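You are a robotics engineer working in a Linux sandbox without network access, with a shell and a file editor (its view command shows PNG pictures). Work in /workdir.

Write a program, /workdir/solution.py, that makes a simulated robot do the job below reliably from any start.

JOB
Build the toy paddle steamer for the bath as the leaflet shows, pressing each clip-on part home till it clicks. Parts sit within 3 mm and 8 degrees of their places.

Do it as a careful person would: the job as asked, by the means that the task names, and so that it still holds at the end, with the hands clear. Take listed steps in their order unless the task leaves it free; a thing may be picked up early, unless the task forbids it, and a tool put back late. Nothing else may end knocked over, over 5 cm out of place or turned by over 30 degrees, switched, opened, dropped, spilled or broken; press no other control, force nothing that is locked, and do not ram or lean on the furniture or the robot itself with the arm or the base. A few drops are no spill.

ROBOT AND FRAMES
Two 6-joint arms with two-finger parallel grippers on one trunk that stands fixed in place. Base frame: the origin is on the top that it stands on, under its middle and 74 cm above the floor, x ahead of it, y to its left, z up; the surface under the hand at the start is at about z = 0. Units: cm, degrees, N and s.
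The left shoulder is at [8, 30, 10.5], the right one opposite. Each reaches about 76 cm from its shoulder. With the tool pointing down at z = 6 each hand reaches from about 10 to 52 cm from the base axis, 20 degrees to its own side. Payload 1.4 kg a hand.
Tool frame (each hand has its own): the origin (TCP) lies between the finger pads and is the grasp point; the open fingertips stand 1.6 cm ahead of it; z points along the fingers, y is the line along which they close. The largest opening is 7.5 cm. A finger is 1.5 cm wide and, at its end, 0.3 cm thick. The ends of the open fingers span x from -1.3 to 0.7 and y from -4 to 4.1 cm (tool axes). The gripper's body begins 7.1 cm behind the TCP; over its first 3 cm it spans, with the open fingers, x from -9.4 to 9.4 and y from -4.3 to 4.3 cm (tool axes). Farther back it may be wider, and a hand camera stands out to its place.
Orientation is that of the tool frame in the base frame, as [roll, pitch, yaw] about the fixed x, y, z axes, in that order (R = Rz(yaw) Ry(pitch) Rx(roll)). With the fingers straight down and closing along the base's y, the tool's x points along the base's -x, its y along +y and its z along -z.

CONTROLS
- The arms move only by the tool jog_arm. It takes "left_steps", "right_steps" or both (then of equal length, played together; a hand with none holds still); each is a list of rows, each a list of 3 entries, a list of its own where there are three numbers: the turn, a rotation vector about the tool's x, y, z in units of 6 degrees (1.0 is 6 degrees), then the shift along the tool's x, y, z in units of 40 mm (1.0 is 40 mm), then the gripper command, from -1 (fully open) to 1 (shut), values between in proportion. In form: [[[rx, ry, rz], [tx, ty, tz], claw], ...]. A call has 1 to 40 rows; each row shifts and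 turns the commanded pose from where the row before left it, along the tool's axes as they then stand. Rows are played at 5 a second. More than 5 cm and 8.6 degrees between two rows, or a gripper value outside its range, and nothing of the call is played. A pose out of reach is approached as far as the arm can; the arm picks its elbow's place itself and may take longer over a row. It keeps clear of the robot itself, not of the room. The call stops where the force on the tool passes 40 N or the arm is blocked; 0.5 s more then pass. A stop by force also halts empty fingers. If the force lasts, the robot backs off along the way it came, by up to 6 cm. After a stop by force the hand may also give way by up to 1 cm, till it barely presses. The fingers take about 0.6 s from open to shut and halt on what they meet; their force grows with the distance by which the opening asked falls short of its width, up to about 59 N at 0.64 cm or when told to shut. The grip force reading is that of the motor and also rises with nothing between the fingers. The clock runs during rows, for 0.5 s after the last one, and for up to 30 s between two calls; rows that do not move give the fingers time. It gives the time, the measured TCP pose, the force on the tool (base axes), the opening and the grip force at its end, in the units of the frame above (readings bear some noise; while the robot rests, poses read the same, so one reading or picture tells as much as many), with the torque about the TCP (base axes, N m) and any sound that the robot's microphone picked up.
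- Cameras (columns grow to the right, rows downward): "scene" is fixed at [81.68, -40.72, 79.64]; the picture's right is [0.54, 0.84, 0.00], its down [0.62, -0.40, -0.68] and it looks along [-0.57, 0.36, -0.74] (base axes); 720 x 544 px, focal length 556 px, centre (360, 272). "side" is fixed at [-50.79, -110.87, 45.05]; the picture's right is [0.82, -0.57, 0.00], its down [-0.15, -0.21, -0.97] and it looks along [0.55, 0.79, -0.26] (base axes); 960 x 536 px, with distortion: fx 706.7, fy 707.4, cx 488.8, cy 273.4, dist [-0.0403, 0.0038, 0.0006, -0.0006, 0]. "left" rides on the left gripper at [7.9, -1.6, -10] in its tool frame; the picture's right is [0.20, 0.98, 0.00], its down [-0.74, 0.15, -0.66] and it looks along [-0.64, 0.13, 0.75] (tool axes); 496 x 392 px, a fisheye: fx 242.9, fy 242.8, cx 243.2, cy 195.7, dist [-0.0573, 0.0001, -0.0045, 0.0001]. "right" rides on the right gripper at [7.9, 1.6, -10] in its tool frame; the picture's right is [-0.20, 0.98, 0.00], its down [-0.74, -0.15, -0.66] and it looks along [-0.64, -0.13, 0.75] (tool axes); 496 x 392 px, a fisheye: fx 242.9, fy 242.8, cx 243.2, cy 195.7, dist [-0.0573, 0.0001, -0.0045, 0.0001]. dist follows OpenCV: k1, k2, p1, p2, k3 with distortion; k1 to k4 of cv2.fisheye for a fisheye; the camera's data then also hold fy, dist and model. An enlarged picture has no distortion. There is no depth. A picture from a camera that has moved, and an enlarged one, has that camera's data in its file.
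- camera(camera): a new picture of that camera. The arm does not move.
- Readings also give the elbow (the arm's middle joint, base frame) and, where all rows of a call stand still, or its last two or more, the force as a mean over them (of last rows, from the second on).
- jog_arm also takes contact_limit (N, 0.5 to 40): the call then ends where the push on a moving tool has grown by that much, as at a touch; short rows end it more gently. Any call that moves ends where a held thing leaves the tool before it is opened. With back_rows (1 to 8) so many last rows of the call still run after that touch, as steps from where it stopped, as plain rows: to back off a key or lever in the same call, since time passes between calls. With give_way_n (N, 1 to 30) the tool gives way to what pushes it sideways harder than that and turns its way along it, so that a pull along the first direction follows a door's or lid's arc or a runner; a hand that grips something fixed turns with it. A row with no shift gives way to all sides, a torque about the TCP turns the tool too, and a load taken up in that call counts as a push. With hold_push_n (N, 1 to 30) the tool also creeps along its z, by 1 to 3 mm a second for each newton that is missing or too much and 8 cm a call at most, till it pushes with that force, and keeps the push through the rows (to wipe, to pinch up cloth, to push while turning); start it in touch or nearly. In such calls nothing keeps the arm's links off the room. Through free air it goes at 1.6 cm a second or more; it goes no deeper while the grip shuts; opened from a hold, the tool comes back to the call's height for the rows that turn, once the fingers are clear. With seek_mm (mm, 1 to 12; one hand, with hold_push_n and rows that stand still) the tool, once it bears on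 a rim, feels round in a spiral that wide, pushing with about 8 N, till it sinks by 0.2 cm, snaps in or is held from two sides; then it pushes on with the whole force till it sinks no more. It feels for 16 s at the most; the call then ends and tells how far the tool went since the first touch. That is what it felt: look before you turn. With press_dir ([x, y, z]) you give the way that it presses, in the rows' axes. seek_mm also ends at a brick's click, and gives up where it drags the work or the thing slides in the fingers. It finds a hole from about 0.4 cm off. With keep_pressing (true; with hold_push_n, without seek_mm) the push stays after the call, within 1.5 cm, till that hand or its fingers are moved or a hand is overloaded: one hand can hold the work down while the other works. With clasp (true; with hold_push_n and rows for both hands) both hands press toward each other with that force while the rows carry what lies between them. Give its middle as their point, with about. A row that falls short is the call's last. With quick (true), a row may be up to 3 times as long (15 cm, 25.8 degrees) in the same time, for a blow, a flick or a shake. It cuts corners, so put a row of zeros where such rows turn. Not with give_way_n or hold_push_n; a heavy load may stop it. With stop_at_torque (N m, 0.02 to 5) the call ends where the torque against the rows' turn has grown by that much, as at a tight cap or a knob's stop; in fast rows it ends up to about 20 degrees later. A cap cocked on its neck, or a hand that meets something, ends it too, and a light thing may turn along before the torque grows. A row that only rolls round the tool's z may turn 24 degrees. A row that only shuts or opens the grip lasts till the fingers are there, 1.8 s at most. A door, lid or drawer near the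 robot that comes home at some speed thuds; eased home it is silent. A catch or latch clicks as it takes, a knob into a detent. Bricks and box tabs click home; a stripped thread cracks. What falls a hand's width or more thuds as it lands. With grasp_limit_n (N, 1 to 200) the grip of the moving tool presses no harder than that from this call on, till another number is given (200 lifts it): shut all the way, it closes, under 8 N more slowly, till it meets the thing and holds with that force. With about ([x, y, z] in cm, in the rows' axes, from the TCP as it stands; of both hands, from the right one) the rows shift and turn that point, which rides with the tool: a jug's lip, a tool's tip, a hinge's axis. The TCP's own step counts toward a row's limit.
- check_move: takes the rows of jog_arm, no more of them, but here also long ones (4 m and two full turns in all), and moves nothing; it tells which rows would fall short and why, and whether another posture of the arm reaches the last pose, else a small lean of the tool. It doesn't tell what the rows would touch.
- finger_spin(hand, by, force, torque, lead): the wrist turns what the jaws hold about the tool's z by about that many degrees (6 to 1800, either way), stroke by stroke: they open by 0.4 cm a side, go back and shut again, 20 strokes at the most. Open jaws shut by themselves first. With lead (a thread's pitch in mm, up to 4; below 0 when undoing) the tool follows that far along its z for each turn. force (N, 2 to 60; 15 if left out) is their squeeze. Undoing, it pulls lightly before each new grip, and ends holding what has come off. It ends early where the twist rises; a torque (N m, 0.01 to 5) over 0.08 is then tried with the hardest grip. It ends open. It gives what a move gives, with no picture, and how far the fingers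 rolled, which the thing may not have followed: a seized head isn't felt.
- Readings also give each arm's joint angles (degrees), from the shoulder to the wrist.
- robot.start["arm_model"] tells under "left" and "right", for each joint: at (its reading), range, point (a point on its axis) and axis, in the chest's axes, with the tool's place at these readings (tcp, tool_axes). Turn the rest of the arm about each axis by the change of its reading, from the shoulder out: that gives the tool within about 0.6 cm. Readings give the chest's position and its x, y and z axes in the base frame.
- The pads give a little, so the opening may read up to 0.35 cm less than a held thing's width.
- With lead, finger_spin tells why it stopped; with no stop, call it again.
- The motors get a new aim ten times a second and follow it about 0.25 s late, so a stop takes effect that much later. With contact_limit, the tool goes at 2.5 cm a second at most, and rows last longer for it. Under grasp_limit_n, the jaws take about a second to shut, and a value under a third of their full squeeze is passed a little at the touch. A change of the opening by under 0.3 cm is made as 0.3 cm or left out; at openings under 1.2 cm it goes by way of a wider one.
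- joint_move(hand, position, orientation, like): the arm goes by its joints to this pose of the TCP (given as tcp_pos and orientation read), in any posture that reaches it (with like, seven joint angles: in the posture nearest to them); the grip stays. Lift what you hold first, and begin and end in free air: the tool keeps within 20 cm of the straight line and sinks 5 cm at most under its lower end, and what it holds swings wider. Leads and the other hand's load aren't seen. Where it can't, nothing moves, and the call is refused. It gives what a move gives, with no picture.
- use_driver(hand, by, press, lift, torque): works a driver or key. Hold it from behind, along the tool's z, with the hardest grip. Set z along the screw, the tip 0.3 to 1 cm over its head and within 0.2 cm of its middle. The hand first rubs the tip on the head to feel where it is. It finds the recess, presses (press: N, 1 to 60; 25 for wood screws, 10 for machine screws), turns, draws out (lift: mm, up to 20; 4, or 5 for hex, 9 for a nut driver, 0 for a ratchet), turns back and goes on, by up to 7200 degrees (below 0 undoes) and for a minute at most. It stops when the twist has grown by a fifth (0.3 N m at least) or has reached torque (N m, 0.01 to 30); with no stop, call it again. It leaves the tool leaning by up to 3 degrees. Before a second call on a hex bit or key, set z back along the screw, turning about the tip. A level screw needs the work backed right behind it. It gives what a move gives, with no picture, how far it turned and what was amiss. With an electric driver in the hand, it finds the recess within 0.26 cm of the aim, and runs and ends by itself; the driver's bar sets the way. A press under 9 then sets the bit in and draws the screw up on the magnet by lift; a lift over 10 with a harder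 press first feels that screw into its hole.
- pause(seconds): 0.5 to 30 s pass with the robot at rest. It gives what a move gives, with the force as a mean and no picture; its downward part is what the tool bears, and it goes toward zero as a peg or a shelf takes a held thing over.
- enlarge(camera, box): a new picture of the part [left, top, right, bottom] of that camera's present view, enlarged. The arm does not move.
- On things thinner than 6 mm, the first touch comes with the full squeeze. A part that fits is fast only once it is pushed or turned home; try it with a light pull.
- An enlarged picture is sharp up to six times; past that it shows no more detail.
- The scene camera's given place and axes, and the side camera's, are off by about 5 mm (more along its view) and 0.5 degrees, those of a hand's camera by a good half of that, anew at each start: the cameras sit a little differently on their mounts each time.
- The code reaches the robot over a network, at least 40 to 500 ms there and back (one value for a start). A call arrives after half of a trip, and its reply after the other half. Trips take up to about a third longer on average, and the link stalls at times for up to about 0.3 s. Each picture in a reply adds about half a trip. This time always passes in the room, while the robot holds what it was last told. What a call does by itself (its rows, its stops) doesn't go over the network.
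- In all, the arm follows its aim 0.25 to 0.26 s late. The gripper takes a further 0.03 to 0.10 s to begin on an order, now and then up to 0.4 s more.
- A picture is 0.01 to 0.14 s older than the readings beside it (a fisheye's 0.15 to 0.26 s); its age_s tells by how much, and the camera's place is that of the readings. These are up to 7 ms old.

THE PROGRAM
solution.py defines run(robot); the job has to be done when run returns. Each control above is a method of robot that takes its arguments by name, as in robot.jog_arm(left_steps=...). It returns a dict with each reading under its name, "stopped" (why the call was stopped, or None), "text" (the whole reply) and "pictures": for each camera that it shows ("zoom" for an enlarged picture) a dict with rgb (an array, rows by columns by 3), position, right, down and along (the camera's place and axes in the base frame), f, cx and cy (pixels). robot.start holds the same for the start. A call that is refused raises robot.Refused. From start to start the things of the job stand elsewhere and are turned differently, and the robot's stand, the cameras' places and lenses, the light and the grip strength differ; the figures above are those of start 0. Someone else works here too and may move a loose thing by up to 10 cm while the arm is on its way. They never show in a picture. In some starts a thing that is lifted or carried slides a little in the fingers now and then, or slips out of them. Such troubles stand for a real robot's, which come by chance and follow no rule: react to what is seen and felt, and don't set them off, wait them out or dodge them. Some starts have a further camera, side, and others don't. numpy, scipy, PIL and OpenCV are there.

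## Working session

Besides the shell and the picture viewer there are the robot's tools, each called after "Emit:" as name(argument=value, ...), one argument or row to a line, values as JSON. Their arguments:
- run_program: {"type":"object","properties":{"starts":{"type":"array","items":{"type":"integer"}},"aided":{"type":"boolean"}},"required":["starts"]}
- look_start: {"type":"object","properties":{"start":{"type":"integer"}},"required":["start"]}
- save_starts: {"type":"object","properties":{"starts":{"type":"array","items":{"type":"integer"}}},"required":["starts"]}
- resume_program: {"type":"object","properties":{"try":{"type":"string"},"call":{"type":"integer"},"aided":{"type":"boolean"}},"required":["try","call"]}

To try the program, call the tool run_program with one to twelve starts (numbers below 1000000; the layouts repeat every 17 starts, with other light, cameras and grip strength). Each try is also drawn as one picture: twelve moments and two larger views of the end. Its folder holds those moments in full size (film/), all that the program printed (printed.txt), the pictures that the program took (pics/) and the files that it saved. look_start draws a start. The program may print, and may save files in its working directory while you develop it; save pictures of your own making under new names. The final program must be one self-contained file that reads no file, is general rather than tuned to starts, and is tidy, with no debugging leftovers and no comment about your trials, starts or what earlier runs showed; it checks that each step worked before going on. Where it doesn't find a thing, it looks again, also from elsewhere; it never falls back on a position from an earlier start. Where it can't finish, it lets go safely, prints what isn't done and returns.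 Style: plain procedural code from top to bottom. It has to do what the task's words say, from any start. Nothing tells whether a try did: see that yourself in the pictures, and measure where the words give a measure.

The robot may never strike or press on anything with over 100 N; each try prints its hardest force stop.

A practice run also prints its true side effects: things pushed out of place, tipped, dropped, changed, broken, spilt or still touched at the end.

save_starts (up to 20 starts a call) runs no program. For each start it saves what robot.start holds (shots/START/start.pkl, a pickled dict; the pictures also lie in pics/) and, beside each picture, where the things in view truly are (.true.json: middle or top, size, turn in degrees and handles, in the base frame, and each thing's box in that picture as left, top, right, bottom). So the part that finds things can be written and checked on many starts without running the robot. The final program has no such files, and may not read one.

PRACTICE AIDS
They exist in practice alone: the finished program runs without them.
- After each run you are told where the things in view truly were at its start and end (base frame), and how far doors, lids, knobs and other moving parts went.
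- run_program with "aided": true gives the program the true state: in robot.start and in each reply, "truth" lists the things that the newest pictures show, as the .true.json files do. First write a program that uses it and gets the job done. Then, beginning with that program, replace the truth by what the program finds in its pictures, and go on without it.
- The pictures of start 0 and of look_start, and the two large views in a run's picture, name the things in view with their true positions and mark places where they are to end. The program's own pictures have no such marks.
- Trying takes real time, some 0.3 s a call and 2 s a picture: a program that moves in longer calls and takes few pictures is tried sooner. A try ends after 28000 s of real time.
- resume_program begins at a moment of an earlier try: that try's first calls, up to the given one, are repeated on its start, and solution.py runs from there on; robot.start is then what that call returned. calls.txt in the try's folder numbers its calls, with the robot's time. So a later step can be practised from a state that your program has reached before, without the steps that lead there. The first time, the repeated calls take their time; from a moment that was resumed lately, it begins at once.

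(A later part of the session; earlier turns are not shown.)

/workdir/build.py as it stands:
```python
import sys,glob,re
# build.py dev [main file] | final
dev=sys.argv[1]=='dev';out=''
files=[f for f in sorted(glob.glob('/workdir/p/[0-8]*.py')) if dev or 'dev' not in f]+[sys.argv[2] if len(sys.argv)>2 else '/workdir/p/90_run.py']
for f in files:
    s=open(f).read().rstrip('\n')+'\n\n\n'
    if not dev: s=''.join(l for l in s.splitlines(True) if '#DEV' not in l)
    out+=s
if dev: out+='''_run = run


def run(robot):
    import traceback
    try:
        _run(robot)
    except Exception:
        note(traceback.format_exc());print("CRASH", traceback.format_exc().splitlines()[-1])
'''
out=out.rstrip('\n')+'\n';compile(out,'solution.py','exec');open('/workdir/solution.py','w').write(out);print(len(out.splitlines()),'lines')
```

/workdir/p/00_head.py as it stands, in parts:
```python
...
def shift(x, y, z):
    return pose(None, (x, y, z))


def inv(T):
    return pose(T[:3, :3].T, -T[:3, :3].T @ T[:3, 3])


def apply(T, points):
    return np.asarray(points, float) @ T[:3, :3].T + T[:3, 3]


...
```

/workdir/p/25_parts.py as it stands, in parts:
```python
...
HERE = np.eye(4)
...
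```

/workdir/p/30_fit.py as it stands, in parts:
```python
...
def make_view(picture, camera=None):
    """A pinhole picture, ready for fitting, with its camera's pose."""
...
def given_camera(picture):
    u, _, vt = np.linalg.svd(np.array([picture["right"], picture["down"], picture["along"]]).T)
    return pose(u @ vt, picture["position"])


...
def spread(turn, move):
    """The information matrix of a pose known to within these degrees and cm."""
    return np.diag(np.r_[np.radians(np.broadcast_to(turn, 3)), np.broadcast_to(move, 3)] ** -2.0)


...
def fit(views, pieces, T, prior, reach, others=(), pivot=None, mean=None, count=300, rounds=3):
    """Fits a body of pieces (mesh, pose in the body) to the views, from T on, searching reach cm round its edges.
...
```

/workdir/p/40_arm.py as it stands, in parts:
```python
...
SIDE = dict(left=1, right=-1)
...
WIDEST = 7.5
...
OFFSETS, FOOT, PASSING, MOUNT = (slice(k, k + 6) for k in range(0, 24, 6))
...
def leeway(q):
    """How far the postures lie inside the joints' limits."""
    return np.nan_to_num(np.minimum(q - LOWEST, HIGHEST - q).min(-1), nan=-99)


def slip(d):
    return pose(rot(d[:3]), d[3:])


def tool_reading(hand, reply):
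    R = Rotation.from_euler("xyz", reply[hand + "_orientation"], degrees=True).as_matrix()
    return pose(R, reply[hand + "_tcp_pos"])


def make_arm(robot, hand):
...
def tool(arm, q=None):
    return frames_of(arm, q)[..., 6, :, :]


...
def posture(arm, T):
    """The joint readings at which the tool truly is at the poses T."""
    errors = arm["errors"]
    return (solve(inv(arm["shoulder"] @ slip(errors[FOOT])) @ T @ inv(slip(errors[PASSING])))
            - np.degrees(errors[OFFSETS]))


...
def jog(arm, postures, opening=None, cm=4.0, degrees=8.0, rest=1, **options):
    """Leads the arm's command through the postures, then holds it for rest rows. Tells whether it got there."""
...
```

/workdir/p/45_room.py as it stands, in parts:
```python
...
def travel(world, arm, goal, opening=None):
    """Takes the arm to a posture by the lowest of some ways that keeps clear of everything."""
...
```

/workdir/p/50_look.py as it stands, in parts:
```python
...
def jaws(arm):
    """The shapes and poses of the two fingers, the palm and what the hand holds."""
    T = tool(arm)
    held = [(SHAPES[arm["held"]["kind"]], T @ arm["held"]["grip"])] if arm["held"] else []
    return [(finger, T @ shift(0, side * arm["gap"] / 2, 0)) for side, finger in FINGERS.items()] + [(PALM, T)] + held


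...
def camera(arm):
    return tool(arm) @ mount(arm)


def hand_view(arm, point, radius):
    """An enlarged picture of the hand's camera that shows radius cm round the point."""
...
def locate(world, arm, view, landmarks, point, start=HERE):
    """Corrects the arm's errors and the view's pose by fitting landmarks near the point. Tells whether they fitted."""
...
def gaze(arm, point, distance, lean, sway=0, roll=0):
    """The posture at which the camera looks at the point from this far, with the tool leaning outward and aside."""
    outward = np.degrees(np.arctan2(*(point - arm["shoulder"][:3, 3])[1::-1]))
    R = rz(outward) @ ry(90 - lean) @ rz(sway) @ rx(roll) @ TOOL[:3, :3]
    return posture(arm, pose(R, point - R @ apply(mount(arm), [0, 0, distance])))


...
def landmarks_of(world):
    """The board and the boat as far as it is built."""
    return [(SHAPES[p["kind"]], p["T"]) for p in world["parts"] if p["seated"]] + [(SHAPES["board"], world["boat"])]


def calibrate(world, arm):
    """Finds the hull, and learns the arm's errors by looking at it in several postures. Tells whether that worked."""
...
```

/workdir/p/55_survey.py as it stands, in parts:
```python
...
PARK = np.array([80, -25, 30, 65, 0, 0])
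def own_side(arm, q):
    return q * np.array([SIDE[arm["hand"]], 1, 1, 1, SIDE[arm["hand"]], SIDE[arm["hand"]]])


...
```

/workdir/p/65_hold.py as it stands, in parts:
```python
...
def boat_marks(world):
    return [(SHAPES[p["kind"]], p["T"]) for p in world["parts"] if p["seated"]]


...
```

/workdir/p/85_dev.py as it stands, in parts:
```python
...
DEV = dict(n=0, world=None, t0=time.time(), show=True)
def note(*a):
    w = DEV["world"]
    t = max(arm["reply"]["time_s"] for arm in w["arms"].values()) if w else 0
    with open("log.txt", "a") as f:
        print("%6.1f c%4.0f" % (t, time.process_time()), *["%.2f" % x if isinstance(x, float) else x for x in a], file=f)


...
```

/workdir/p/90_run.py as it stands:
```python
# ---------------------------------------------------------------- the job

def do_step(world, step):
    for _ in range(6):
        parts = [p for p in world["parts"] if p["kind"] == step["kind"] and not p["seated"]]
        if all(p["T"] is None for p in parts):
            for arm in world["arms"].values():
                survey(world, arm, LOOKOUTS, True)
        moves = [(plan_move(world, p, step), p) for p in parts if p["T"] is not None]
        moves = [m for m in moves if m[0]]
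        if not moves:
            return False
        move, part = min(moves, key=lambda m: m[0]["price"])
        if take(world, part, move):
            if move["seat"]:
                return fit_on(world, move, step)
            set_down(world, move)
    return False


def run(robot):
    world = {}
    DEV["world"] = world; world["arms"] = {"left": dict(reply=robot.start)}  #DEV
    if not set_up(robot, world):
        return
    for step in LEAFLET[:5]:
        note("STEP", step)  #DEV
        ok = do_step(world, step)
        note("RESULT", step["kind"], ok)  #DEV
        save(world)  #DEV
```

Emit:
run_program(
  starts=[4],
)

```text
start 4: the program ran to its end; ended at 428 s after 425 calls; force stops 0; side effects: none; picture: runs/013_start4/film.png
truly, at the start (base frame, cm): ballast weight middle [32.5, 15.8, 2.1], turned 106.0 degrees; clockwork motor middle [47.3, 28.6, 3.6], turned 102.0 degrees; paddle shaft middle [43.4, 13.4, 3.5], turned -90.0 degrees; boat deck middle [28.6, -7.5, 2.5], turned -90.0 degrees; life ring middle [16.5, 7.7, 0.4], turned 96.0 degrees; life ring middle [10.0, 16.0, 0.4], turned 135.0 degrees; cargo barrel middle [52.5, 17.4, 1.3], turned -107.0 degrees; lookout basket middle [27.3, 31.3, 1.7], turned 3.0 degrees; winding knob middle [38.3, 26.5, 1.5], turned -157.0 degrees; boat cabin middle [47.6, -33.1, 2.9], turned 79.0 degrees; paddle guard middle [36.3, -36.2, 2.1], turned 179.0 degrees; boat funnel middle [50.0, -18.0, 1.9], turned 164.0 degrees; paddle guard middle [17.1, -19.4, 1.2], turned 140.0 degrees; boat funnel middle [45.2, -43.7, 1.9], turned -33.0 degrees; wheelhouse middle [50.6, -42.6, 2.4], turned 161.0 degrees; wheelhouse roof middle [31.9, -24.6, 1.7], turned 23.0 degrees
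truly, at the end (base frame, cm): ballast weight middle [32.5, 15.8, 2.1], turned 106.0 degrees; clockwork motor middle [42.5, -0.7, 4.6], turned 86.0 degrees; paddle shaft middle [42.5, -7.0, 4.0], turned -90.0 degrees; boat deck middle [42.5, -7.5, 6.7], turned -89.0 degrees; life ring middle [16.5, 7.7, 0.4], turned 96.0 degrees; life ring middle [10.0, 16.0, 0.4], turned 135.0 degrees; cargo barrel middle [52.5, 17.4, 1.3], turned -107.0 degrees; lookout basket middle [27.3, 31.3, 1.7], turned 3.0 degrees; winding knob middle [38.3, 26.5, 1.5], turned -157.0 degrees; boat cabin middle [47.6, -33.1, 2.9], turned 79.0 degrees; paddle guard middle [36.3, -36.2, 2.1], turned 179.0 degrees; boat funnel middle [50.2, -17.5, 1.9], turned 76.0 degrees; paddle guard middle [17.1, -19.4, 1.2], turned 140.0 degrees; boat funnel middle [45.0, -44.1, 1.9], turned -121.0 degrees; wheelhouse middle [50.6, -42.6, 2.4], turned 161.0 degrees; wheelhouse roof middle [31.9, -24.6, 1.7], turned 23.0 degrees
```

```bash
cd /workdir && sed -n '/STEP/,$p' runs/013_start4/log.txt | grep -v "   pic" | cut -c1-200 | head -130
```

```text
  85.6 c  21 STEP {'kind': 'motor', 'onto': 'hull', 'seat': (-6.9, 0, 0.4), 'entry': 0.72}
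  85.6 c  21 plan motor take 0.65 (best 0.60) onward 0.98 (seat best 0.95) h 0 g 1372 state 1 2 [42.59 -0.25  1.3 ] 1.00
  85.6 c  21 travel right [-80 -25  30  65   0   0] 1 short 0.40
  90.1 c  21 travel left [  0.37  30.75 -19.2   74.48 -20.19  75.27] 1 short 0.40
  95.2 c  22 locate left reach 0.30 support 0.73 n 501 [ 0.13 -0.23 -0.18] [0.01 0.04 0.03] chi 3.0
  95.2 c  22 refit motor support 0.69 n 704 [-0.06 -0.18 -0.76] [-0.15  0.3  -0.11]
  95.2 c  22    ground motor gap -0.17 depth error 1.25%
  97.0 c  22 refit motor support 0.63 n 708 [ 0.44 -0.08 -0.06] [ 0.19  0.05 -0.03]
  97.0 c  22    ground motor gap -0.06 depth error 0.55%
  99.1 c  22    steer 2 [ 0.02 -0.02 -0.17]
 103.3 c  22 at grasp [ 0.12 -0.01 -0.05] [-5.6  0.2 -0.8]
 105.9 c  22 closed gap 2.75 width 2.80 50.30 [-1.3 -0.1  1.4]
 106.9 c  22 refit motor support 0.63 n 583 [-0.84  1.73 -0.11] [ 0.08 -0.1  -0.06]
 106.9 c  22 grip off plan [ 1.55 -0.73 -0.06] [-0.08  0.05  0.04]
 106.9 c  22 travel left [-38.46  40.35 -28.93  65.02 -14.6   48.28] 5 short 0.12
 110.8 c  22 locate left reach 0.24 support 0.74 n 353 [-0.26 -0.14  0.15] [0.22 0.06 0.15] chi 17.7
 110.8 c  22 refit motor support 0.69 n 472 [1.31 0.34 2.31] [-0.04  0.14  0.09]
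 116.8 c  22 locate left reach 0.15 support 0.75 n 414 [-0.16  0.2  -0.16] [-0.16 -0.   -0.09] chi 23.7
 116.8 c  23 refit motor support 0.68 n 478 [-0.01 -0.33  0.25] [ 0.01  0.   -0.  ]
 120.1 c  23    steer 3 [-0.03 -0.01 -0.04]
 120.1 c  23 locate left reach 0.10 support 0.75 n 391 [-0.06 -0.06 -0.05] [-0.06 -0.07 -0.03] chi 13.3
 120.1 c  23 refit motor support 0.58 n 417 [-0.29  0.76 -2.56] [-0.11  0.34  0.14]
 125.3 c  23    steer 5 [-0.02 -0.04  0.06]
 125.3 c  23 tool [ 0.04 -0.35 -0.94] q [-38.38  40.48 -24.49  59.59 -15.73  48.57]
 126.4 c  23    down [0.02 0.02 0.95] bearing 0.0 [-1.2  0.9  0.6]  gap 2.72
 127.2 c  23    down [-0.04 -0.03  0.88] bearing 6.6 [ 3.7 -2.3  7.2]  gap 2.72
 128.1 c  23    down [-0.09 -0.01  0.79] bearing 10.4 [ 2.9 -1.8 11. ]  gap 2.72
 129.0 c  23    down [-0.1   0.02  0.69] bearing 10.0 [-3.7  4.2 10.6]  gap 2.72
 129.8 c  23    down [-0.07  0.05  0.67] bearing 10.3 [-4.3  3.4 10.9]  gap 2.72
 130.7 c  23    down [-0.09  0.03  0.67] bearing 11.1 [-2.5  3.2 11.7]  gap 2.72
 131.6 c  23    down [-0.1   0.02  0.66] bearing 15.4 [ 1.5 -0.1 16. ]  gap 2.72
 132.4 c  23    down [-0.09  0.09  0.59] bearing 16.1 [-3.   3.1 16.7]  gap 2.72
 133.3 c  23    down [-0.13  0.06  0.57] bearing 17.3 [-4.2  3.5 17.9]  gap 2.72
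 134.2 c  23    down [-0.13  0.09  0.55] bearing 20.2 [-0.1  1.5 20.8]  gap 2.72
 135.1 c  23    down [-0.24  0.17  0.39] bearing 22.0 [-0.9  0.9 22.6]  gap 2.72
 135.9 c  23    down [-0.28  0.26  0.27] bearing 24.6 [-0.7  1.5 25.2]  gap 2.72
 136.8 c  23    down [-0.35  0.24 -0.  ] bearing 26.9 [-0.1  1.4 27.5]  gap 2.72
 136.8 c  23 locate left reach 0.16 support 0.36 n 387 [ 0.11 -0.16  0.2 ] [-0.07 -0.   -0.13] chi 17.1
 136.8 c  23 refit motor support 0.71 n 297 [-0.06 -0.76 -1.05] [ 0.08 -0.21 -0.09]
 136.8 c  23 SEATED? motor h -0.00 [ 0.21 -0.11 -0.72] [-0.24  0.03 -0.1 ] sight [ 0.18 -0.75 -0.64]
 142.2 c  23 locate left reach 0.20 support 0.77 n 528 [-0.01  0.27 -0.16] [-0.15  0.04 -0.06] chi 11.0
 142.2 c  24 refit motor support 0.52 n 688 [ -5.82 -12.49 -85.72] [ 0.7  -1.25  0.33]
 142.2 c  24 RESULT motor True
 142.2 c  24 STEP {'kind': 'ballast', 'onto': 'hull', 'seat': (3.5, 0, 0.4), 'entry': 0.72}
 142.2 c  26 RESULT ballast False
 142.2 c  26 STEP {'kind': 'shaft', 'onto': 'hull', 'seat': (-0.5, 0, 3.05), 'entry': 1.1}
 142.2 c  26 plan shaft take 0.63 (best 0.63) onward 1.45 (seat best 0.71) h 0 g 490 state 1 2 [42.76 -6.65  3.95] 1.00
 142.2 c  26 travel left [-24.95  21.84  -5.41  54.84   7.71 -25.  ] 1 short 0.40
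 149.1 c  26 locate left reach 0.25 support 0.75 n 587 [ 0.11 -0.13  0.45] [0.03 0.16 0.04] chi 13.9
 149.1 c  27 refit shaft support 0.77 n 436 [ 0.54  0.16 -0.35] [-0.17  0.3  -0.14]
 149.1 c  27    ground shaft gap -0.07 depth error 0.53%
 150.9 c  27 refit shaft support 0.78 n 414 [ 0.1  -0.11 -0.06] [-0.03 -0.17 -0.13]
 150.9 c  27    ground shaft gap -0.17 depth error 1.54%
 152.2 c  27    steer 1 [ 0.03 -0.11 -0.07]
 156.2 c  27    steer 2 [-0.   -0.01  0.05]
 156.2 c  27 at grasp [ 0.    0.01 -0.05] [-4.6  3.1 -0.5]
 158.5 c  27 closed gap 1.60 width 1.70 50.80 [-4.4  2.   0. ]
 159.6 c  27 refit shaft support 0.78 n 340 [ 0.07  0.15 -0.23] [-0.02  0.02 -0.12]
 159.6 c  27 grip off plan [-0.29 -0.38  0.19] [0.04 0.02 0.05]
 159.6 c  27 travel left [-46.21  51.95 -50.93  71.79  13.16 -46.33] 2 short 0.24
 162.5 c  27 locate left reach 0.25 support 0.73 n 431 [-0.19 -0.22  0.1 ] [ 0.12 -0.03  0.16] chi 9.6
 162.5 c  27 refit shaft support 0.79 n 342 [ 0.2   0.21 -0.07] [-0.03  0.01  0.  ]
 168.8 c  28 locate left reach 0.22 support 0.68 n 424 [ 0.05 -0.1  -0.21] [-0.21 -0.14 -0.07] chi 20.3
 168.8 c  28 refit shaft support 0.79 n 339 [ 0.04 -0.1   0.02] [0.02 0.   0.  ]
 175.0 c  28 locate left reach 0.20 support 0.68 n 404 [-0.29 -0.23 -0.01] [ 0.01 -0.03  0.19] chi 17.9
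 175.0 c  28 refit shaft support 0.78 n 333 [ 0.16 -0.46  0.07] [0.   0.01 0.  ]
 181.2 c  28 tool [ 0.32  0.03 -0.95] q [-46.61  60.02 -62.07  79.42  13.76 -46.4 ]
 182.2 c  28    down [-0.22  0.19  0.92] bearing 0.0 [ 4.2 -5.4  0.6]  gap 1.60
 183.1 c  28    down [-0.02  0.05  0.82] bearing -1.4 [ 1.4 -0.7 -0.8]  gap 1.60
 183.9 c  28    down [-0.06  0.08  0.55] bearing 0.3 [ 6.2 -6.9  0.9]  gap 1.60
 184.8 c  28    down [0.02 0.   0.45] bearing 1.2 [ 4.8 -4.   1.8]  gap 1.60
 185.7 c  28    down [0.02 0.   0.18] bearing 1.1 [ 6.2 -7.6  1.7]  gap 1.60
 186.6 c  28    down [0.03 0.   0.06] bearing 1.5 [ 5.5 -6.5  2.1]  gap 1.60
 187.4 c  28    down [-0.04 -0.04  0.03] bearing 2.7 [ 5.8 -7.2  3.3]  gap 1.60
 188.3 c  28    down [-0.03 -0.03  0.02] bearing 2.7 [ 6.2 -6.   3.3]  gap 1.60
 189.2 c  28    down [0.05 0.02 0.01] bearing 2.8 [ 4.3 -5.4  3.4]  gap 1.60
 190.0 c  28    down [-0.01 -0.02  0.  ] bearing 1.1 [ 3.  -3.3  1.7]  gap 1.60
 190.9 c  28    down [-0.   -0.02  0.  ] bearing 0.9 [ 4.1 -3.   1.5]  gap 1.60
 191.8 c  28    down [-0.   -0.02  0.  ] bearing 0.7 [ 3.2 -3.9  1.3]  gap 1.60
 192.7 c  28    down [-0.   -0.03 -0.01] bearing 0.3 [ 2.3 -3.1  0.9]  gap 1.60
 193.5 c  28    down [-0.   -0.03 -0.01] bearing 1.0 [ 2.5 -3.6  1.6]  gap 1.60
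 194.4 c  28    down [ 0.02  0.01 -0.01] bearing 2.6 [ 5.4 -6.4  3.2]  gap 1.60
 195.3 c  28    down [ 0.01 -0.   -0.01] bearing 2.7 [ 5.1 -5.6  3.3]  gap 1.60
 196.1 c  28    down [ 0.01 -0.   -0.01] bearing 3.2 [ 4.  -5.5  3.8]  gap 1.60
 197.0 c  28    down [ 0.01  0.01 -0.02] bearing 4.4 [ 5.7 -6.2  5. ]  gap 1.60
 197.9 c  28    down [ 0.08 -0.03  0.03] bearing -2.2 [-6.2  6.4 -1.6]  gap 1.60
 198.7 c  28    down [0.06 0.02 0.01] bearing 1.4 [ 5.6 -6.4  2. ]  gap 1.60
 199.6 c  28    down [0.06 0.01 0.02] bearing 1.8 [ 5.5 -6.2  2.4]  gap 1.60
 200.5 c  28    down [ 0.03 -0.03  0.01] bearing 2.5 [ 6.2 -6.8  3.1]  gap 1.60
 201.3 c  28    down [ 0.01 -0.04  0.01] bearing 3.3 [ 5.6 -5.7  3.9]  gap 1.60
 202.2 c  28    down [ 0.02 -0.03 -0.01] bearing 3.5 [ 5.8 -6.2  4.1]  gap 1.60
 203.1 c  28    down [ 0.01 -0.03 -0.02] bearing 3.2 [ 5.  -5.4  3.8]  gap 1.60
 203.9 c  28    down [ 0.01 -0.03 -0.02] bearing 2.3 [ 5.  -5.4  2.9]  gap 1.60
 204.8 c  28    down [ 0.01 -0.03 -0.02] bearing 2.5 [ 5.3 -5.   3.1]  gap 1.60
 205.7 c  28    down [ 0.01 -0.03 -0.02] bearing 1.5 [ 4.5 -4.5  2.1]  gap 1.60
 206.6 c  28    down [ 0.01 -0.04 -0.01] bearing -0.4 [ 0.4 -0.4  0.2]  gap 1.60
 207.4 c  28    down [ 0.01 -0.04 -0.01] bearing -0.2 [ 0.2 -0.9  0.4]  gap 1.60
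 208.3 c  28    down [0.04 0.01 0.01] bearing 2.6 [ 4.9 -7.   3.2]  gap 1.60
 209.2 c  28    down [0.03 0.01 0.01] bearing 2.0 [ 5.9 -6.9  2.6]  gap 1.60
 210.0 c  28    down [0.02 0.01 0.01] bearing 1.7 [ 5.7 -5.3  2.3]  gap 1.60
 210.9 c  28    down [0.02 0.02 0.01] bearing 1.2 [ 4.7 -6.2  1.8]  gap 1.60
 211.8 c  28    down [-0.04 -0.05  0.02] bearing 2.4 [ 6.5 -7.1  3. ]  gap 1.60
 212.7 c  28    down [-0.01  0.01  0.01] bearing 2.0 [ 6.5 -7.   2.6]  gap 1.60
 213.5 c  28    down [-0.01  0.01  0.01] bearing 1.7 [ 6.  -6.9  2.3]  gap 1.60
 214.4 c  28    down [-0.01  0.01  0.01] bearing 1.9 [ 5.9 -6.6  2.5]  gap 1.60
 215.3 c  28    down [-0.02  0.01  0.01] bearing 1.5 [ 4.6 -5.5  2.1]  gap 1.60
 216.2 c  28    down [-0.02  0.02  0.01] bearing 1.5 [ 3.4 -4.   2.1]  gap 1.60
 217.0 c  28    down [-0.02  0.02 -0.  ] bearing -0.6 [ 4.5 -4.5  0. ]  gap 1.60
 217.9 c  28    down [-0.02  0.02 -0.  ] bearing 1.5 [ 2.7 -4.1  2.1]  gap 1.60
 218.8 c  28    down [ 0.05 -0.08  0.14] bearing -2.3 [-4.2  6.4 -1.7]  gap 1.60
 219.7 c  28    down [ 0.03 -0.09  0.17] bearing 0.3 [ 2.8 -3.3  0.9]  gap 1.60
 220.5 c  28    down [ 0.07 -0.04  0.18] bearing -1.3 [ 2.  -3.4 -0.7]  gap 1.60
 221.4 c  28    down [ 0.07 -0.04  0.18] bearing -0.1 [ 2.6 -2.4  0.5]  gap 1.60
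 222.3 c  28    down [-0.08  0.05  0.04] bearing 2.2 [ 5.9 -7.4  2.8]  gap 1.60
 223.1 c  28    down [-0.1   0.03  0.02] bearing 2.4 [ 7.2 -6.1  3. ]  gap 1.60
 224.0 c  28    down [ 0.04 -0.01  0.1 ] bearing -2.2 [-5.2  3.9 -1.6]  gap 1.60
 224.9 c  28    down [ 0.01 -0.03  0.13] bearing 0.8 [ 3.7 -4.2  1.4]  gap 1.60
 225.8 c  28    down [ 0.01 -0.03  0.13] bearing 0.1 [ 3.8 -3.5  0.7]  gap 1.60
 226.6 c  28    down [ 0.   -0.03  0.13] bearing 0.3 [ 3.2 -2.6  0.9]  gap 1.60
 227.5 c  28    down [ 0.   -0.03  0.13] bearing 0.0 [ 2.5 -3.3  0.6]  gap 1.60
 228.4 c  28    down [ 0.   -0.02  0.13] bearing -0.1 [ 2.4 -4.   0.5]  gap 1.60
 229.2 c  28    down [-0.    0.09  0.08] bearing -0.8 [ 4.5 -4.5 -0.2]  gap 1.60
 230.1 c  28    down [-0.02  0.06  0.06] bearing -3.2 [-2.2  1.6 -2.6]  gap 1.60
 231.0 c  28    down [-0.02  0.06  0.07] bearing -2.5 [-2.2  2.4 -1.9]  gap 1.60
 231.9 c  28    down [ 0.05 -0.07  0.34] bearing -2.0 [-5.5  7.2 -1.4]  gap 1.60
 232.7 c  28    down [ 0.07 -0.06  0.55] bearing -3.0 [-5.7  6.4 -2.4]  gap 1.60
 233.6 c  28    down [ 0.06 -0.08  0.66] bearing 1.3 [ 2.3 -1.9  1.9]  gap 1.60
 234.5 c  29 locate left reach 0.21 support 0.65 n 412 [ 0.    0.03 -0.06] [-0.01  0.04 -0.06] chi 1.8
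 234.5 c  29 refit shaft support 0.78 n 336 [-0.52 -0.1  -0.04] [ 0. -0.  0.]
 234.5 c  29 SEATED? shaft h 0.74 [-1.42 -0.71  0.19] [ 0.07 -0.04  0.8 ] sight [ 0.8   0.16 -0.59]
```

```bash
cd /workdir && sed -n '/STEP.*deck/,$p' runs/013_start4/log.txt | grep -v "   pic" | cut -c1-220 | awk '!/down/ || n++<45' | head -120; cat > x/e4.py <<'EOF'
def run(robot):
    world = DEV["world"] = dict(arms={"left": dict(reply=robot.start)})
    world.update(robot=robot, arms={hand: make_arm(robot, hand) for hand in SIDE}, parts=[], boat=None)
    left, right = world["arms"].values()
    jog(right, [np.array([0, 0, 5, 70, 0, 0]), own_side(right, PARK)])
    jog(left, [np.array([0, 0, 5, 70, 0, 0])])
    calibrate(world, left)
    arm = left;LOG = [];rng = np.random.default_rng(1);DEV["show"] = False
    for bx, roll in ((-7, 0), (5, -40)):
        P = apply(world["boat"], [bx, 0, 2])
        q0 = gaze(arm, P, 21, 20, 0, roll);note("q0", q0, leeway(q0))
        travel(world, arm, q0, WIDEST)
        for _ in range(2): locate(world, arm, hand_view(arm, P, 12), boat_marks(world), P)
        T0 = tool(arm, q0)
        moves = [("z", 0)] * 2 + [("j%d" % j, s) for j in (0, 1, 2, 3) for s in (.6, .15, .15, -.15, -.15, -.15, -.15, -.6, .3)] + [("c", 0)] * 14 + [("d", 0)] * 8
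        for tag, s in moves:
            if tag == "z": jog(arm, [], rest=1)
            elif tag == "c": jog(arm, [posture(arm, shift(*rng.normal(0, .15, 3)) @ T0)], rest=0)
            elif tag == "d": jog(arm, [posture(arm, shift(0, 0, -.2) @ tool(arm, arm["aim"]))], rest=0)
            else: jog(arm, [arm["aim"] + np.eye(6)[int(tag[1])] * s * (2 if tag == "j3" else 1)], rest=0)
            reply = robot.enlarge(camera="left", box=[143, 60, 343, 260])
            pic = reply["pictures"]["zoom"];view = make_view(pic, camera(arm))
            given = given_camera(pic)
            if not LOG or LOG[-1]["bx"] != bx: A = inv(inv(tool_reading("left", arm["reply"])) @ given)
            view["T"] = tool(arm) @ slip(arm["errors"][MOUNT]) @ inv(A)
            T = HERE
            for reach in (0.5, 0.1): r = fit([view], landmarks_of(world), T, spread(1, 0.5), reach, jaws(arm), P, HERE, 1200, 2);T = r["T"]
            LOG.append(dict(bx=bx, tag=tag, s=s, aim=arm["aim"], q=arm["q"], joints=arm["reply"]["left_joint angles"], force=arm["force"], torque=arm["reply"]["left_wrist_torque"], given=given @ A, reading=tool_reading("left", arm["reply"]), seen=inv(T) @ tool(arm), model=tool(arm), aimed=tool(arm, arm["aim"]), support=r["support"], qseen=posture(arm, inv(T) @ tool(arm)), P=P))
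    pickle.dump(LOG, open("log.pkl", "wb"))
EOF
python build.py dev x/e4.py
```

```text
 239.6 c  30 STEP {'kind': 'deck', 'onto': 'hull', 'seat': (0, 0, 3.96), 'entry': 1.84}
 239.6 c  30 plan deck take 0.91 (best 0.91) onward 1.08 (seat best 1.08) h 1 g 373 state 1 2 [42.77 -7.15  4.86] 1.00
 239.6 c  30 travel left [ 80 -25  30  65   0   0] 1 short 0.40
 247.9 c  30 travel right [ 46.91  10.32  14.48  55.59   6.9  -42.45] 1 short 0.40
 253.2 c  30 locate right reach 0.27 support 0.69 n 342 [ 0.49  0.13 -0.24] [ 0.06 -0.07  0.04] chi 10.7
 253.2 c  30 refit deck support 0.84 n 596 [ 0.22  0.95 -0.09] [-0.34  0.22 -0.04]
 253.2 c  30    ground deck gap -0.00 depth error 0.03%
 255.0 c  30 refit deck support 0.83 n 594 [-0.   -0.23  0.15] [-0.04  0.01 -0.05]
 255.0 c  30    ground deck gap -0.05 depth error 0.42%
 256.2 c  30    steer 1 [-0.02  0.05 -0.01]
 258.4 c  30    steer 1 [-0.01  0.06 -0.  ]
 258.4 c  30 at grasp [ 0.01 -0.06  0.  ] [-1.1 -1.5  1.4]
 261.1 c  30 closed gap 3.90 width 3.93 49.40 [-4.1 -2.   0.4]
 262.2 c  30 refit deck support 0.82 n 575 [ 0.12 -0.29  0.03] [ 0.03  0.06 -0.02]
 262.2 c  30 grip off plan [ 0.11 -0.31 -0.28] [-0.12 -0.03  0.04]
 262.2 c  30 travel right [ 32.98  35.13 -29.29  76.59   9.36 -55.93] 3 short 0.26
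 264.9 c  31 locate right reach 0.28 support 0.69 n 16 [-0.02  0.02 -0.02] [ 0.   -0.05 -0.06] chi 0.7
 264.9 c  31 refit deck support 0.82 n 575 [0.   0.12 0.  ] [-0.   -0.01 -0.01]
 268.5 c  31    steer 3 [-0.    0.   -0.04]
 268.5 c  31 locate right reach 0.28 support 0.64 n 45 [-0.04  0.12 -0.01] [-0.07  0.15  0.05] chi 5.0
 268.5 c  31 refit deck support 0.82 n 572 [ 0.16 -0.06 -0.02] [0. 0. 0.]
 271.9 c  31    steer 3 [ 0.08 -0.07 -0.05]
 271.9 c  31 locate right reach 0.28 support 0.72 n 48 [-0.02  0.07 -0.07] [ 0.05  0.15 -0.02] chi 5.0
 271.9 c  31 refit deck support 0.84 n 556 [1.98 0.09 0.  ] [-0.01  0.04 -0.03]
 277.9 c  31 tool [ 0.    0.15 -0.99] q [ 33.51  35.11 -25.56  73.07   7.82 -55.43]
 278.9 c  31    down [ 0.12 -0.06  2.23] bearing 0.0 [ 2.2  2.  13.9]  gap 3.90
 279.8 c  31    down [-0.01  0.15  2.17] bearing -2.2 [-4.4 -2.8 11.7]  gap 3.90
 280.7 c  31    down [0.02 0.09 2.16] bearing 1.4 [ 0.1 -0.1 15.3]  gap 3.90
 281.6 c  31    down [ 0.08 -0.02  2.15] bearing -0.9 [-2.1 -2.2 13. ]  gap 3.90
 282.5 c  31    down [ 0.07 -0.02  2.17] bearing 3.6 [ 1.6  1.3 17.5]  gap 3.90
 283.4 c  31    down [ 0.04 -0.    2.15] bearing 4.1 [ 1.3  2.2 18. ]  gap 3.90
 284.2 c  31    down [ 0.06 -0.01  2.15] bearing 4.1 [ 1.   1.6 18. ]  gap 3.90
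 285.1 c  31    down [ 0.06 -0.02  2.15] bearing 3.2 [ 0.6  1.3 17.1]  gap 3.90
 286.0 c  32    down [ 0.05 -0.02  2.15] bearing 4.7 [ 1.2  2.2 18.6]  gap 3.90
 286.9 c  32    down [0.02 0.04 2.11] bearing 5.7 [ 1.5  2.2 19.6]  gap 3.90
 287.8 c  32    down [ 0.04 -0.01  2.09] bearing 7.2 [-0.2 -0.2 21.1]  gap 3.90
 288.6 c  32    down [0.   0.03 2.04] bearing 7.9 [ 0.3  0.2 21.8]  gap 3.90
 289.5 c  32    down [-0.02  0.02  2.03] bearing 8.0 [-0.6  0.8 21.9]  gap 3.90
 290.3 c  32    down [-0.02  0.02  2.03] bearing 7.3 [ 0.   1.1 21.2]  gap 3.90
 291.2 c  32    down [-0.02  0.01  2.03] bearing 7.8 [-0.3  0.1 21.7]  gap 3.90
 292.1 c  32    down [-0.01  0.01  2.03] bearing 7.1 [ 0.2  0.2 21. ]  gap 3.90
 292.9 c  32    down [ 0.06 -0.07  2.06] bearing 7.4 [-1.1  0.  21.3]  gap 3.90
 293.8 c  32    down [ 0.06 -0.08  2.06] bearing 6.3 [-1.4 -0.8 20.2]  gap 3.90
 294.7 c  32    down [ 0.06 -0.08  2.06] bearing 5.5 [-1.2 -0.6 19.4]  gap 3.90
 295.5 c  32    down [ 0.1  -0.09  2.07] bearing 2.9 [-2.9 -1.3 16.8]  gap 3.90
 296.4 c  32    down [ 0.05 -0.02  2.13] bearing 4.3 [-0.3 -0.9 18.2]  gap 3.90
 297.3 c  32    down [ 0.05 -0.01  2.14] bearing 1.6 [-3.  -2.2 15.5]  gap 3.90
 298.1 c  32    down [ 0.06 -0.02  2.15] bearing -0.6 [-4.2 -3.  13.3]  gap 3.90
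 299.0 c  32    down [ 0.06 -0.02  2.16] bearing -1.2 [-3.3 -1.8 12.7]  gap 3.90
 299.9 c  32    down [ 0.06 -0.02  2.16] bearing -0.2 [-3.1 -3.  13.7]  gap 3.90
 300.8 c  32    down [ 0.06 -0.02  2.16] bearing -0.2 [-3.5 -3.1 13.7]  gap 3.90
 301.6 c  32    down [0.02 0.05 2.14] bearing -0.5 [-2.3 -1.6 13.4]  gap 3.90
 302.5 c  32    down [0.03 0.03 2.14] bearing -1.0 [-4.2 -2.5 12.9]  gap 3.90
 303.4 c  32    down [0.03 0.02 2.14] bearing -1.6 [-2.9 -2.8 12.3]  gap 3.90
 304.2 c  32    down [ 0.05 -0.    2.14] bearing -1.0 [-3.8 -2.2 12.9]  gap 3.90
 305.1 c  32    down [ 0.05 -0.    2.14] bearing -1.3 [-2.9 -2.2 12.6]  gap 3.90
 305.9 c  32    down [ 0.05 -0.    2.14] bearing -1.4 [-2.8 -2.3 12.5]  gap 3.90
 306.8 c  32    down [ 0.05 -0.    2.14] bearing -1.5 [-2.6 -1.6 12.4]  gap 3.90
 307.7 c  32    down [0.08 0.   2.15] bearing -0.5 [-3.3 -1.7 13.4]  gap 3.90
 308.5 c  32    down [ 0.1  -0.03  2.15] bearing -0.5 [-2.6 -1.8 13.4]  gap 3.90
 309.4 c  32    down [ 0.1  -0.03  2.15] bearing -0.4 [-3.2 -1.5 13.5]  gap 3.90
 310.3 c  32    down [ 0.1  -0.03  2.15] bearing 0.1 [-4.2 -2.3 14. ]  gap 3.90
 311.1 c  32    down [ 0.11 -0.04  2.15] bearing -0.8 [-1.9 -2.1 13.1]  gap 3.90
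 312.0 c  32    down [ 0.11 -0.04  2.15] bearing -1.2 [-3.2 -2.2 12.7]  gap 3.90
 312.9 c  32    down [ 0.09 -0.01  2.16] bearing -0.5 [-0.8 -0.6 13.4]  gap 3.90
 313.8 c  32    down [ 0.09 -0.01  2.16] bearing 0.8 [ 0.  -0.5 14.7]  gap 3.90
 314.6 c  32    down [ 0.09 -0.02  2.16] bearing 0.7 [-0.3 -0.4 14.6]  gap 3.90
 315.5 c  32    down [ 0.09 -0.02  2.16] bearing 0.4 [-1.2 -0.4 14.3]  gap 3.90
 316.4 c  32    down [ 0.1  -0.02  2.16] bearing 1.2 [ 0.  -1.6 15.1]  gap 3.90
 317.3 c  32    down [0.09 0.   2.15] bearing -2.6 [-3.9 -2.2 11.3]  gap 3.90
 331.2 c  32 locate right reach 0.28 support 0.68 n 67 [-0.06 -0.04 -0.03] [0.08 0.13 0.12] chi 5.3
 331.2 c  32 refit deck support 0.82 n 555 [3.21 0.05 0.03] [-0.01  0.02  0.  ]
 331.2 c  32 SEATED? deck h 2.15 [ 2.71 -0.99 -0.05] [ 0.02 -0.04  2.06] sight [ 0.11  0.59 -0.8 ]
 336.1 c  32 locate right reach 0.18 support 0.54 n 60 [ 0.04 -0.05 -0.07] [0.12 0.13 0.05] chi 16.6
 336.1 c  32 refit deck support 0.82 n 594 [-4.27 -2.62  1.1 ] [0.09 0.22 1.06]
 336.1 c  33 RESULT deck False
 336.1 c  33 STEP {'kind': 'mast', 'onto': 'deck', 'seat': (9.5, 0, 4.36), 'entry': 1.19}
 336.1 c  33 plan mast take 0.83 (best 0.73) onward 0.78 (seat best 0.73) h 1 g 112 state 1 2 [ 43.02 -16.65   5.26] 1.00
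 336.1 c  33 travel right [ 71.05  11.51  21.52  82.53 -18.25 -32.17] 1 short 0.40
 339.8 c  33 locate right reach 0.31 support 0.56 n 489 [-0.31  0.11  0.05] [-0.01  0.15 -0.1 ] chi 9.0
 339.8 c  34 refit mast support 0.19 n 434 [-3.29  0.45 -2.11] [ 0.13  0.12 -0.02]
 339.8 c  34 travel right [-80 -25  30  65   0   0] 1 short 0.40
 346.9 c  34 travel left [-45   8  -8  80   0   0] 1 short 0.40
 351.2 c  34 locate left reach 0.27 support 0.74 n 478 [-0.2  -0.12  0.1 ] [ 0.01 -0.03  0.03] chi 3.5
 351.2 c  34 candidate mast area 7.6
 351.2 c  34    ground mast gap -6.40 depth error 22.91%
 351.2 c  34 identify [ 20.2 -14.2   1.5] [('mast', '0.16')]
 351.2 c  34 candidate mast area 4.9
 351.2 c  34 identify [20.2 23.4  1.5] []
 351.2 c  34 candidate mast area 4.0
 351.2 c  35    ground mast gap 0.48 depth error -2.07%
 351.2 c  35 identify [  0.  -36.    1.5] [('mast', '0.25')]
 351.2 c  35 travel left [-5  8 -8 80  0  0] 1 short 0.40
 355.0 c  35 locate left reach 0.25 support 0.69 n 510 [-0.19 -0.05  0.1 ] [-0.02  0.02  0.03] chi 4.1
 355.0 c  35 candidate mast area 4.9
 355.0 c  35    ground mast gap -6.09 depth error 19.69%
 355.0 c  35 identify [51.8 25.2  1.5] [('mast', '0.08')]
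 355.0 c  35 candidate mast area 4.0
 355.0 c  35    ground mast gap -1.00 depth error 4.11%
 355.0 c  35 identify [23.6 30.2  1.5] [('mast', '0.29')]
 355.0 c  35 candidate mast area 3.2
 355.0 c  35    ground mast gap 2.74 depth error -16.05%
 355.0 c  35 identify [32.4 13.   1.5] [('mast', '0.24')]
 355.0 c  35 travel left [25 -5  5 82  0  0] 1 short 0.40
 358.7 c  36 locate left reach 0.26 support 0.81 n 951 [ 0.15 -0.06 -0.09] [ 0.01 -0.01  0.05] chi 2.4
 358.7 c  36 candidate mast area 12.5
 358.7 c  36 identify [36.6 55.8  1.5] []
 358.7 c  36 candidate mast area 5.4
 358.7 c  36 identify [19.6 23.2  1.5] []
 358.7 c  36 candidate mast area 4.1
 358.7 c  36    ground mast gap -2.99 depth error 11.04%
 358.7 c  36 identify [36.2 55.8  1.5] [('mast', '0.15')]
 358.7 c  36 travel left [-15 -25  25  84   0   0] 1 short 0.30
 362.5 c  36 locate left reach 0.25 support 0.71 n 530 [ 0.23  0.04 -0.02] [-0.05  0.01  0.05] chi 3.8
 362.5 c  36 candidate mast area 7.0
 362.5 c  37    ground mast gap -5.37 depth error 21.84%
 362.5 c  37 identify [ 19.6 -13.6   1.5] [('mast', '0.14')]
 362.5 c  37 candidate mast area 2.5
 362.5 c  37    ground mast gap -4.62 depth error 16.87%
 362.5 c  37 identify [11.8 55.8  1.5] [('mast', '0.22')]
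1856 lines
```

Emit:
run_program(
  starts=[4,9],
)

```text
start 4: the program ran to its end; ended at 172 s after 260 calls; force stops 0; side effects: none; picture: runs/014_start4/film.png
truly, at the start (base frame, cm): ballast weight middle [32.5, 15.8, 2.1], turned 106.0 degrees; clockwork motor middle [47.3, 28.6, 3.6], turned 102.0 degrees; paddle shaft middle [43.4, 13.4, 3.5], turned -90.0 degrees; boat deck middle [28.6, -7.5, 2.5], turned -90.0 degrees; life ring middle [16.5, 7.7, 0.4], turned 96.0 degrees; life ring middle [10.0, 16.0, 0.4], turned 135.0 degrees; cargo barrel middle [52.5, 17.4, 1.3], turned -107.0 degrees; lookout basket middle [27.3, 31.3, 1.7], turned 3.0 degrees; winding knob middle [38.3, 26.5, 1.5], turned -157.0 degrees; boat cabin middle [47.6, -33.1, 2.9], turned 79.0 degrees; paddle guard middle [36.3, -36.2, 2.1], turned 179.0 degrees; boat funnel middle [50.0, -18.0, 1.9], turned 164.0 degrees; paddle guard middle [17.1, -19.4, 1.2], turned 140.0 degrees; boat funnel middle [45.2, -43.7, 1.9], turned -33.0 degrees; wheelhouse middle [50.6, -42.6, 2.4], turned 161.0 degrees; wheelhouse roof middle [31.9, -24.6, 1.7], turned 23.0 degrees
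truly, at the end (base frame, cm): ballast weight middle [32.5, 15.8, 2.1], turned 106.0 degrees; clockwork motor middle [47.3, 28.6, 3.6], turned 102.0 degrees; paddle shaft middle [43.4, 13.4, 3.5], turned -90.0 degrees; boat deck middle [28.6, -7.5, 2.5], turned -90.0 degrees; life ring middle [16.5, 7.7, 0.4], turned 96.0 degrees; life ring middle [10.0, 16.0, 0.4], turned 135.0 degrees; cargo barrel middle [52.5, 17.4, 1.3], turned -107.0 degrees; lookout basket middle [27.3, 31.3, 1.7], turned 3.0 degrees; winding knob middle [38.3, 26.5, 1.5], turned -157.0 degrees; boat cabin middle [47.6, -33.1, 2.9], turned 79.0 degrees; paddle guard middle [36.3, -36.2, 2.1], turned 179.0 degrees; boat funnel middle [50.0, -18.0, 1.9], turned 164.0 degrees; paddle guard middle [17.1, -19.4, 1.2], turned 140.0 degrees; boat funnel middle [45.2, -43.7, 1.9], turned -33.0 degrees; wheelhouse middle [50.6, -42.6, 2.4], turned 161.0 degrees; wheelhouse roof middle [31.9, -24.6, 1.7], turned 23.0 degrees

start 9: the program ran to its end; ended at 205 s after 260 calls; force stops 0; side effects: none; picture: runs/014_start9/film.png
truly, at the start (base frame, cm): ballast weight middle [44.2, 25.6, 2.1], turned -36.0 degrees; clockwork motor middle [47.3, 19.3, 3.6], turned 0.0 degrees; paddle shaft middle [43.4, 13.4, 3.5], turned -90.0 degrees; boat deck middle [25.9, -1.9, 2.5], turned 104.0 degrees; life ring middle [22.0, 19.4, 1.3], turned -152.0 degrees; life ring middle [12.5, 15.4, 0.4], turned 138.0 degrees; cargo barrel middle [36.6, 27.4, 2.2], turned -66.0 degrees; lookout basket middle [27.9, 23.8, 1.7], turned -173.0 degrees; winding knob middle [35.5, 31.7, 1.5], turned 74.0 degrees; boat cabin middle [47.4, -30.0, 2.9], turned -90.0 degrees; paddle guard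 middle [32.6, -33.4, 2.1], turned 66.0 degrees; boat funnel middle [42.7, -25.5, 1.9], turned -5.0 degrees; paddle guard middle [20.6, -34.6, 1.9], turned 67.0 degrees; boat funnel middle [31.7, -21.7, 1.9], turned -72.0 degrees; wheelhouse middle [49.9, -43.7, 2.4], turned 64.0 degrees; wheelhouse roof middle [42.0, -43.0, 1.7], turned -116.0 degrees
truly, at the end (base frame, cm): ballast weight middle [44.2, 25.6, 2.1], turned -36.0 degrees; clockwork motor middle [47.3, 19.3, 3.6], turned 0.0 degrees; paddle shaft middle [43.4, 13.4, 3.5], turned -90.0 degrees; boat deck middle [25.9, -1.9, 2.5], turned 104.0 degrees; life ring middle [22.0, 19.4, 1.3], turned -152.0 degrees; life ring middle [12.5, 15.4, 0.4], turned 138.0 degrees; cargo barrel middle [36.6, 27.4, 2.2], turned -66.0 degrees; lookout basket middle [27.9, 23.8, 1.7], turned -173.0 degrees; winding knob middle [35.5, 31.7, 1.5], turned 74.0 degrees; boat cabin middle [47.4, -30.0, 2.9], turned -90.0 degrees; paddle guard middle [32.6, -33.4, 2.1], turned 66.0 degrees; boat funnel middle [42.7, -25.5, 1.9], turned -5.0 degrees; paddle guard middle [20.6, -34.6, 1.9], turned 67.0 degrees; boat funnel middle [31.7, -21.7, 1.9], turned -72.0 degrees; wheelhouse middle [49.9, -43.7, 2.4], turned 64.0 degrees; wheelhouse roof middle [42.0, -43.0, 1.7], turned -116.0 degrees
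```

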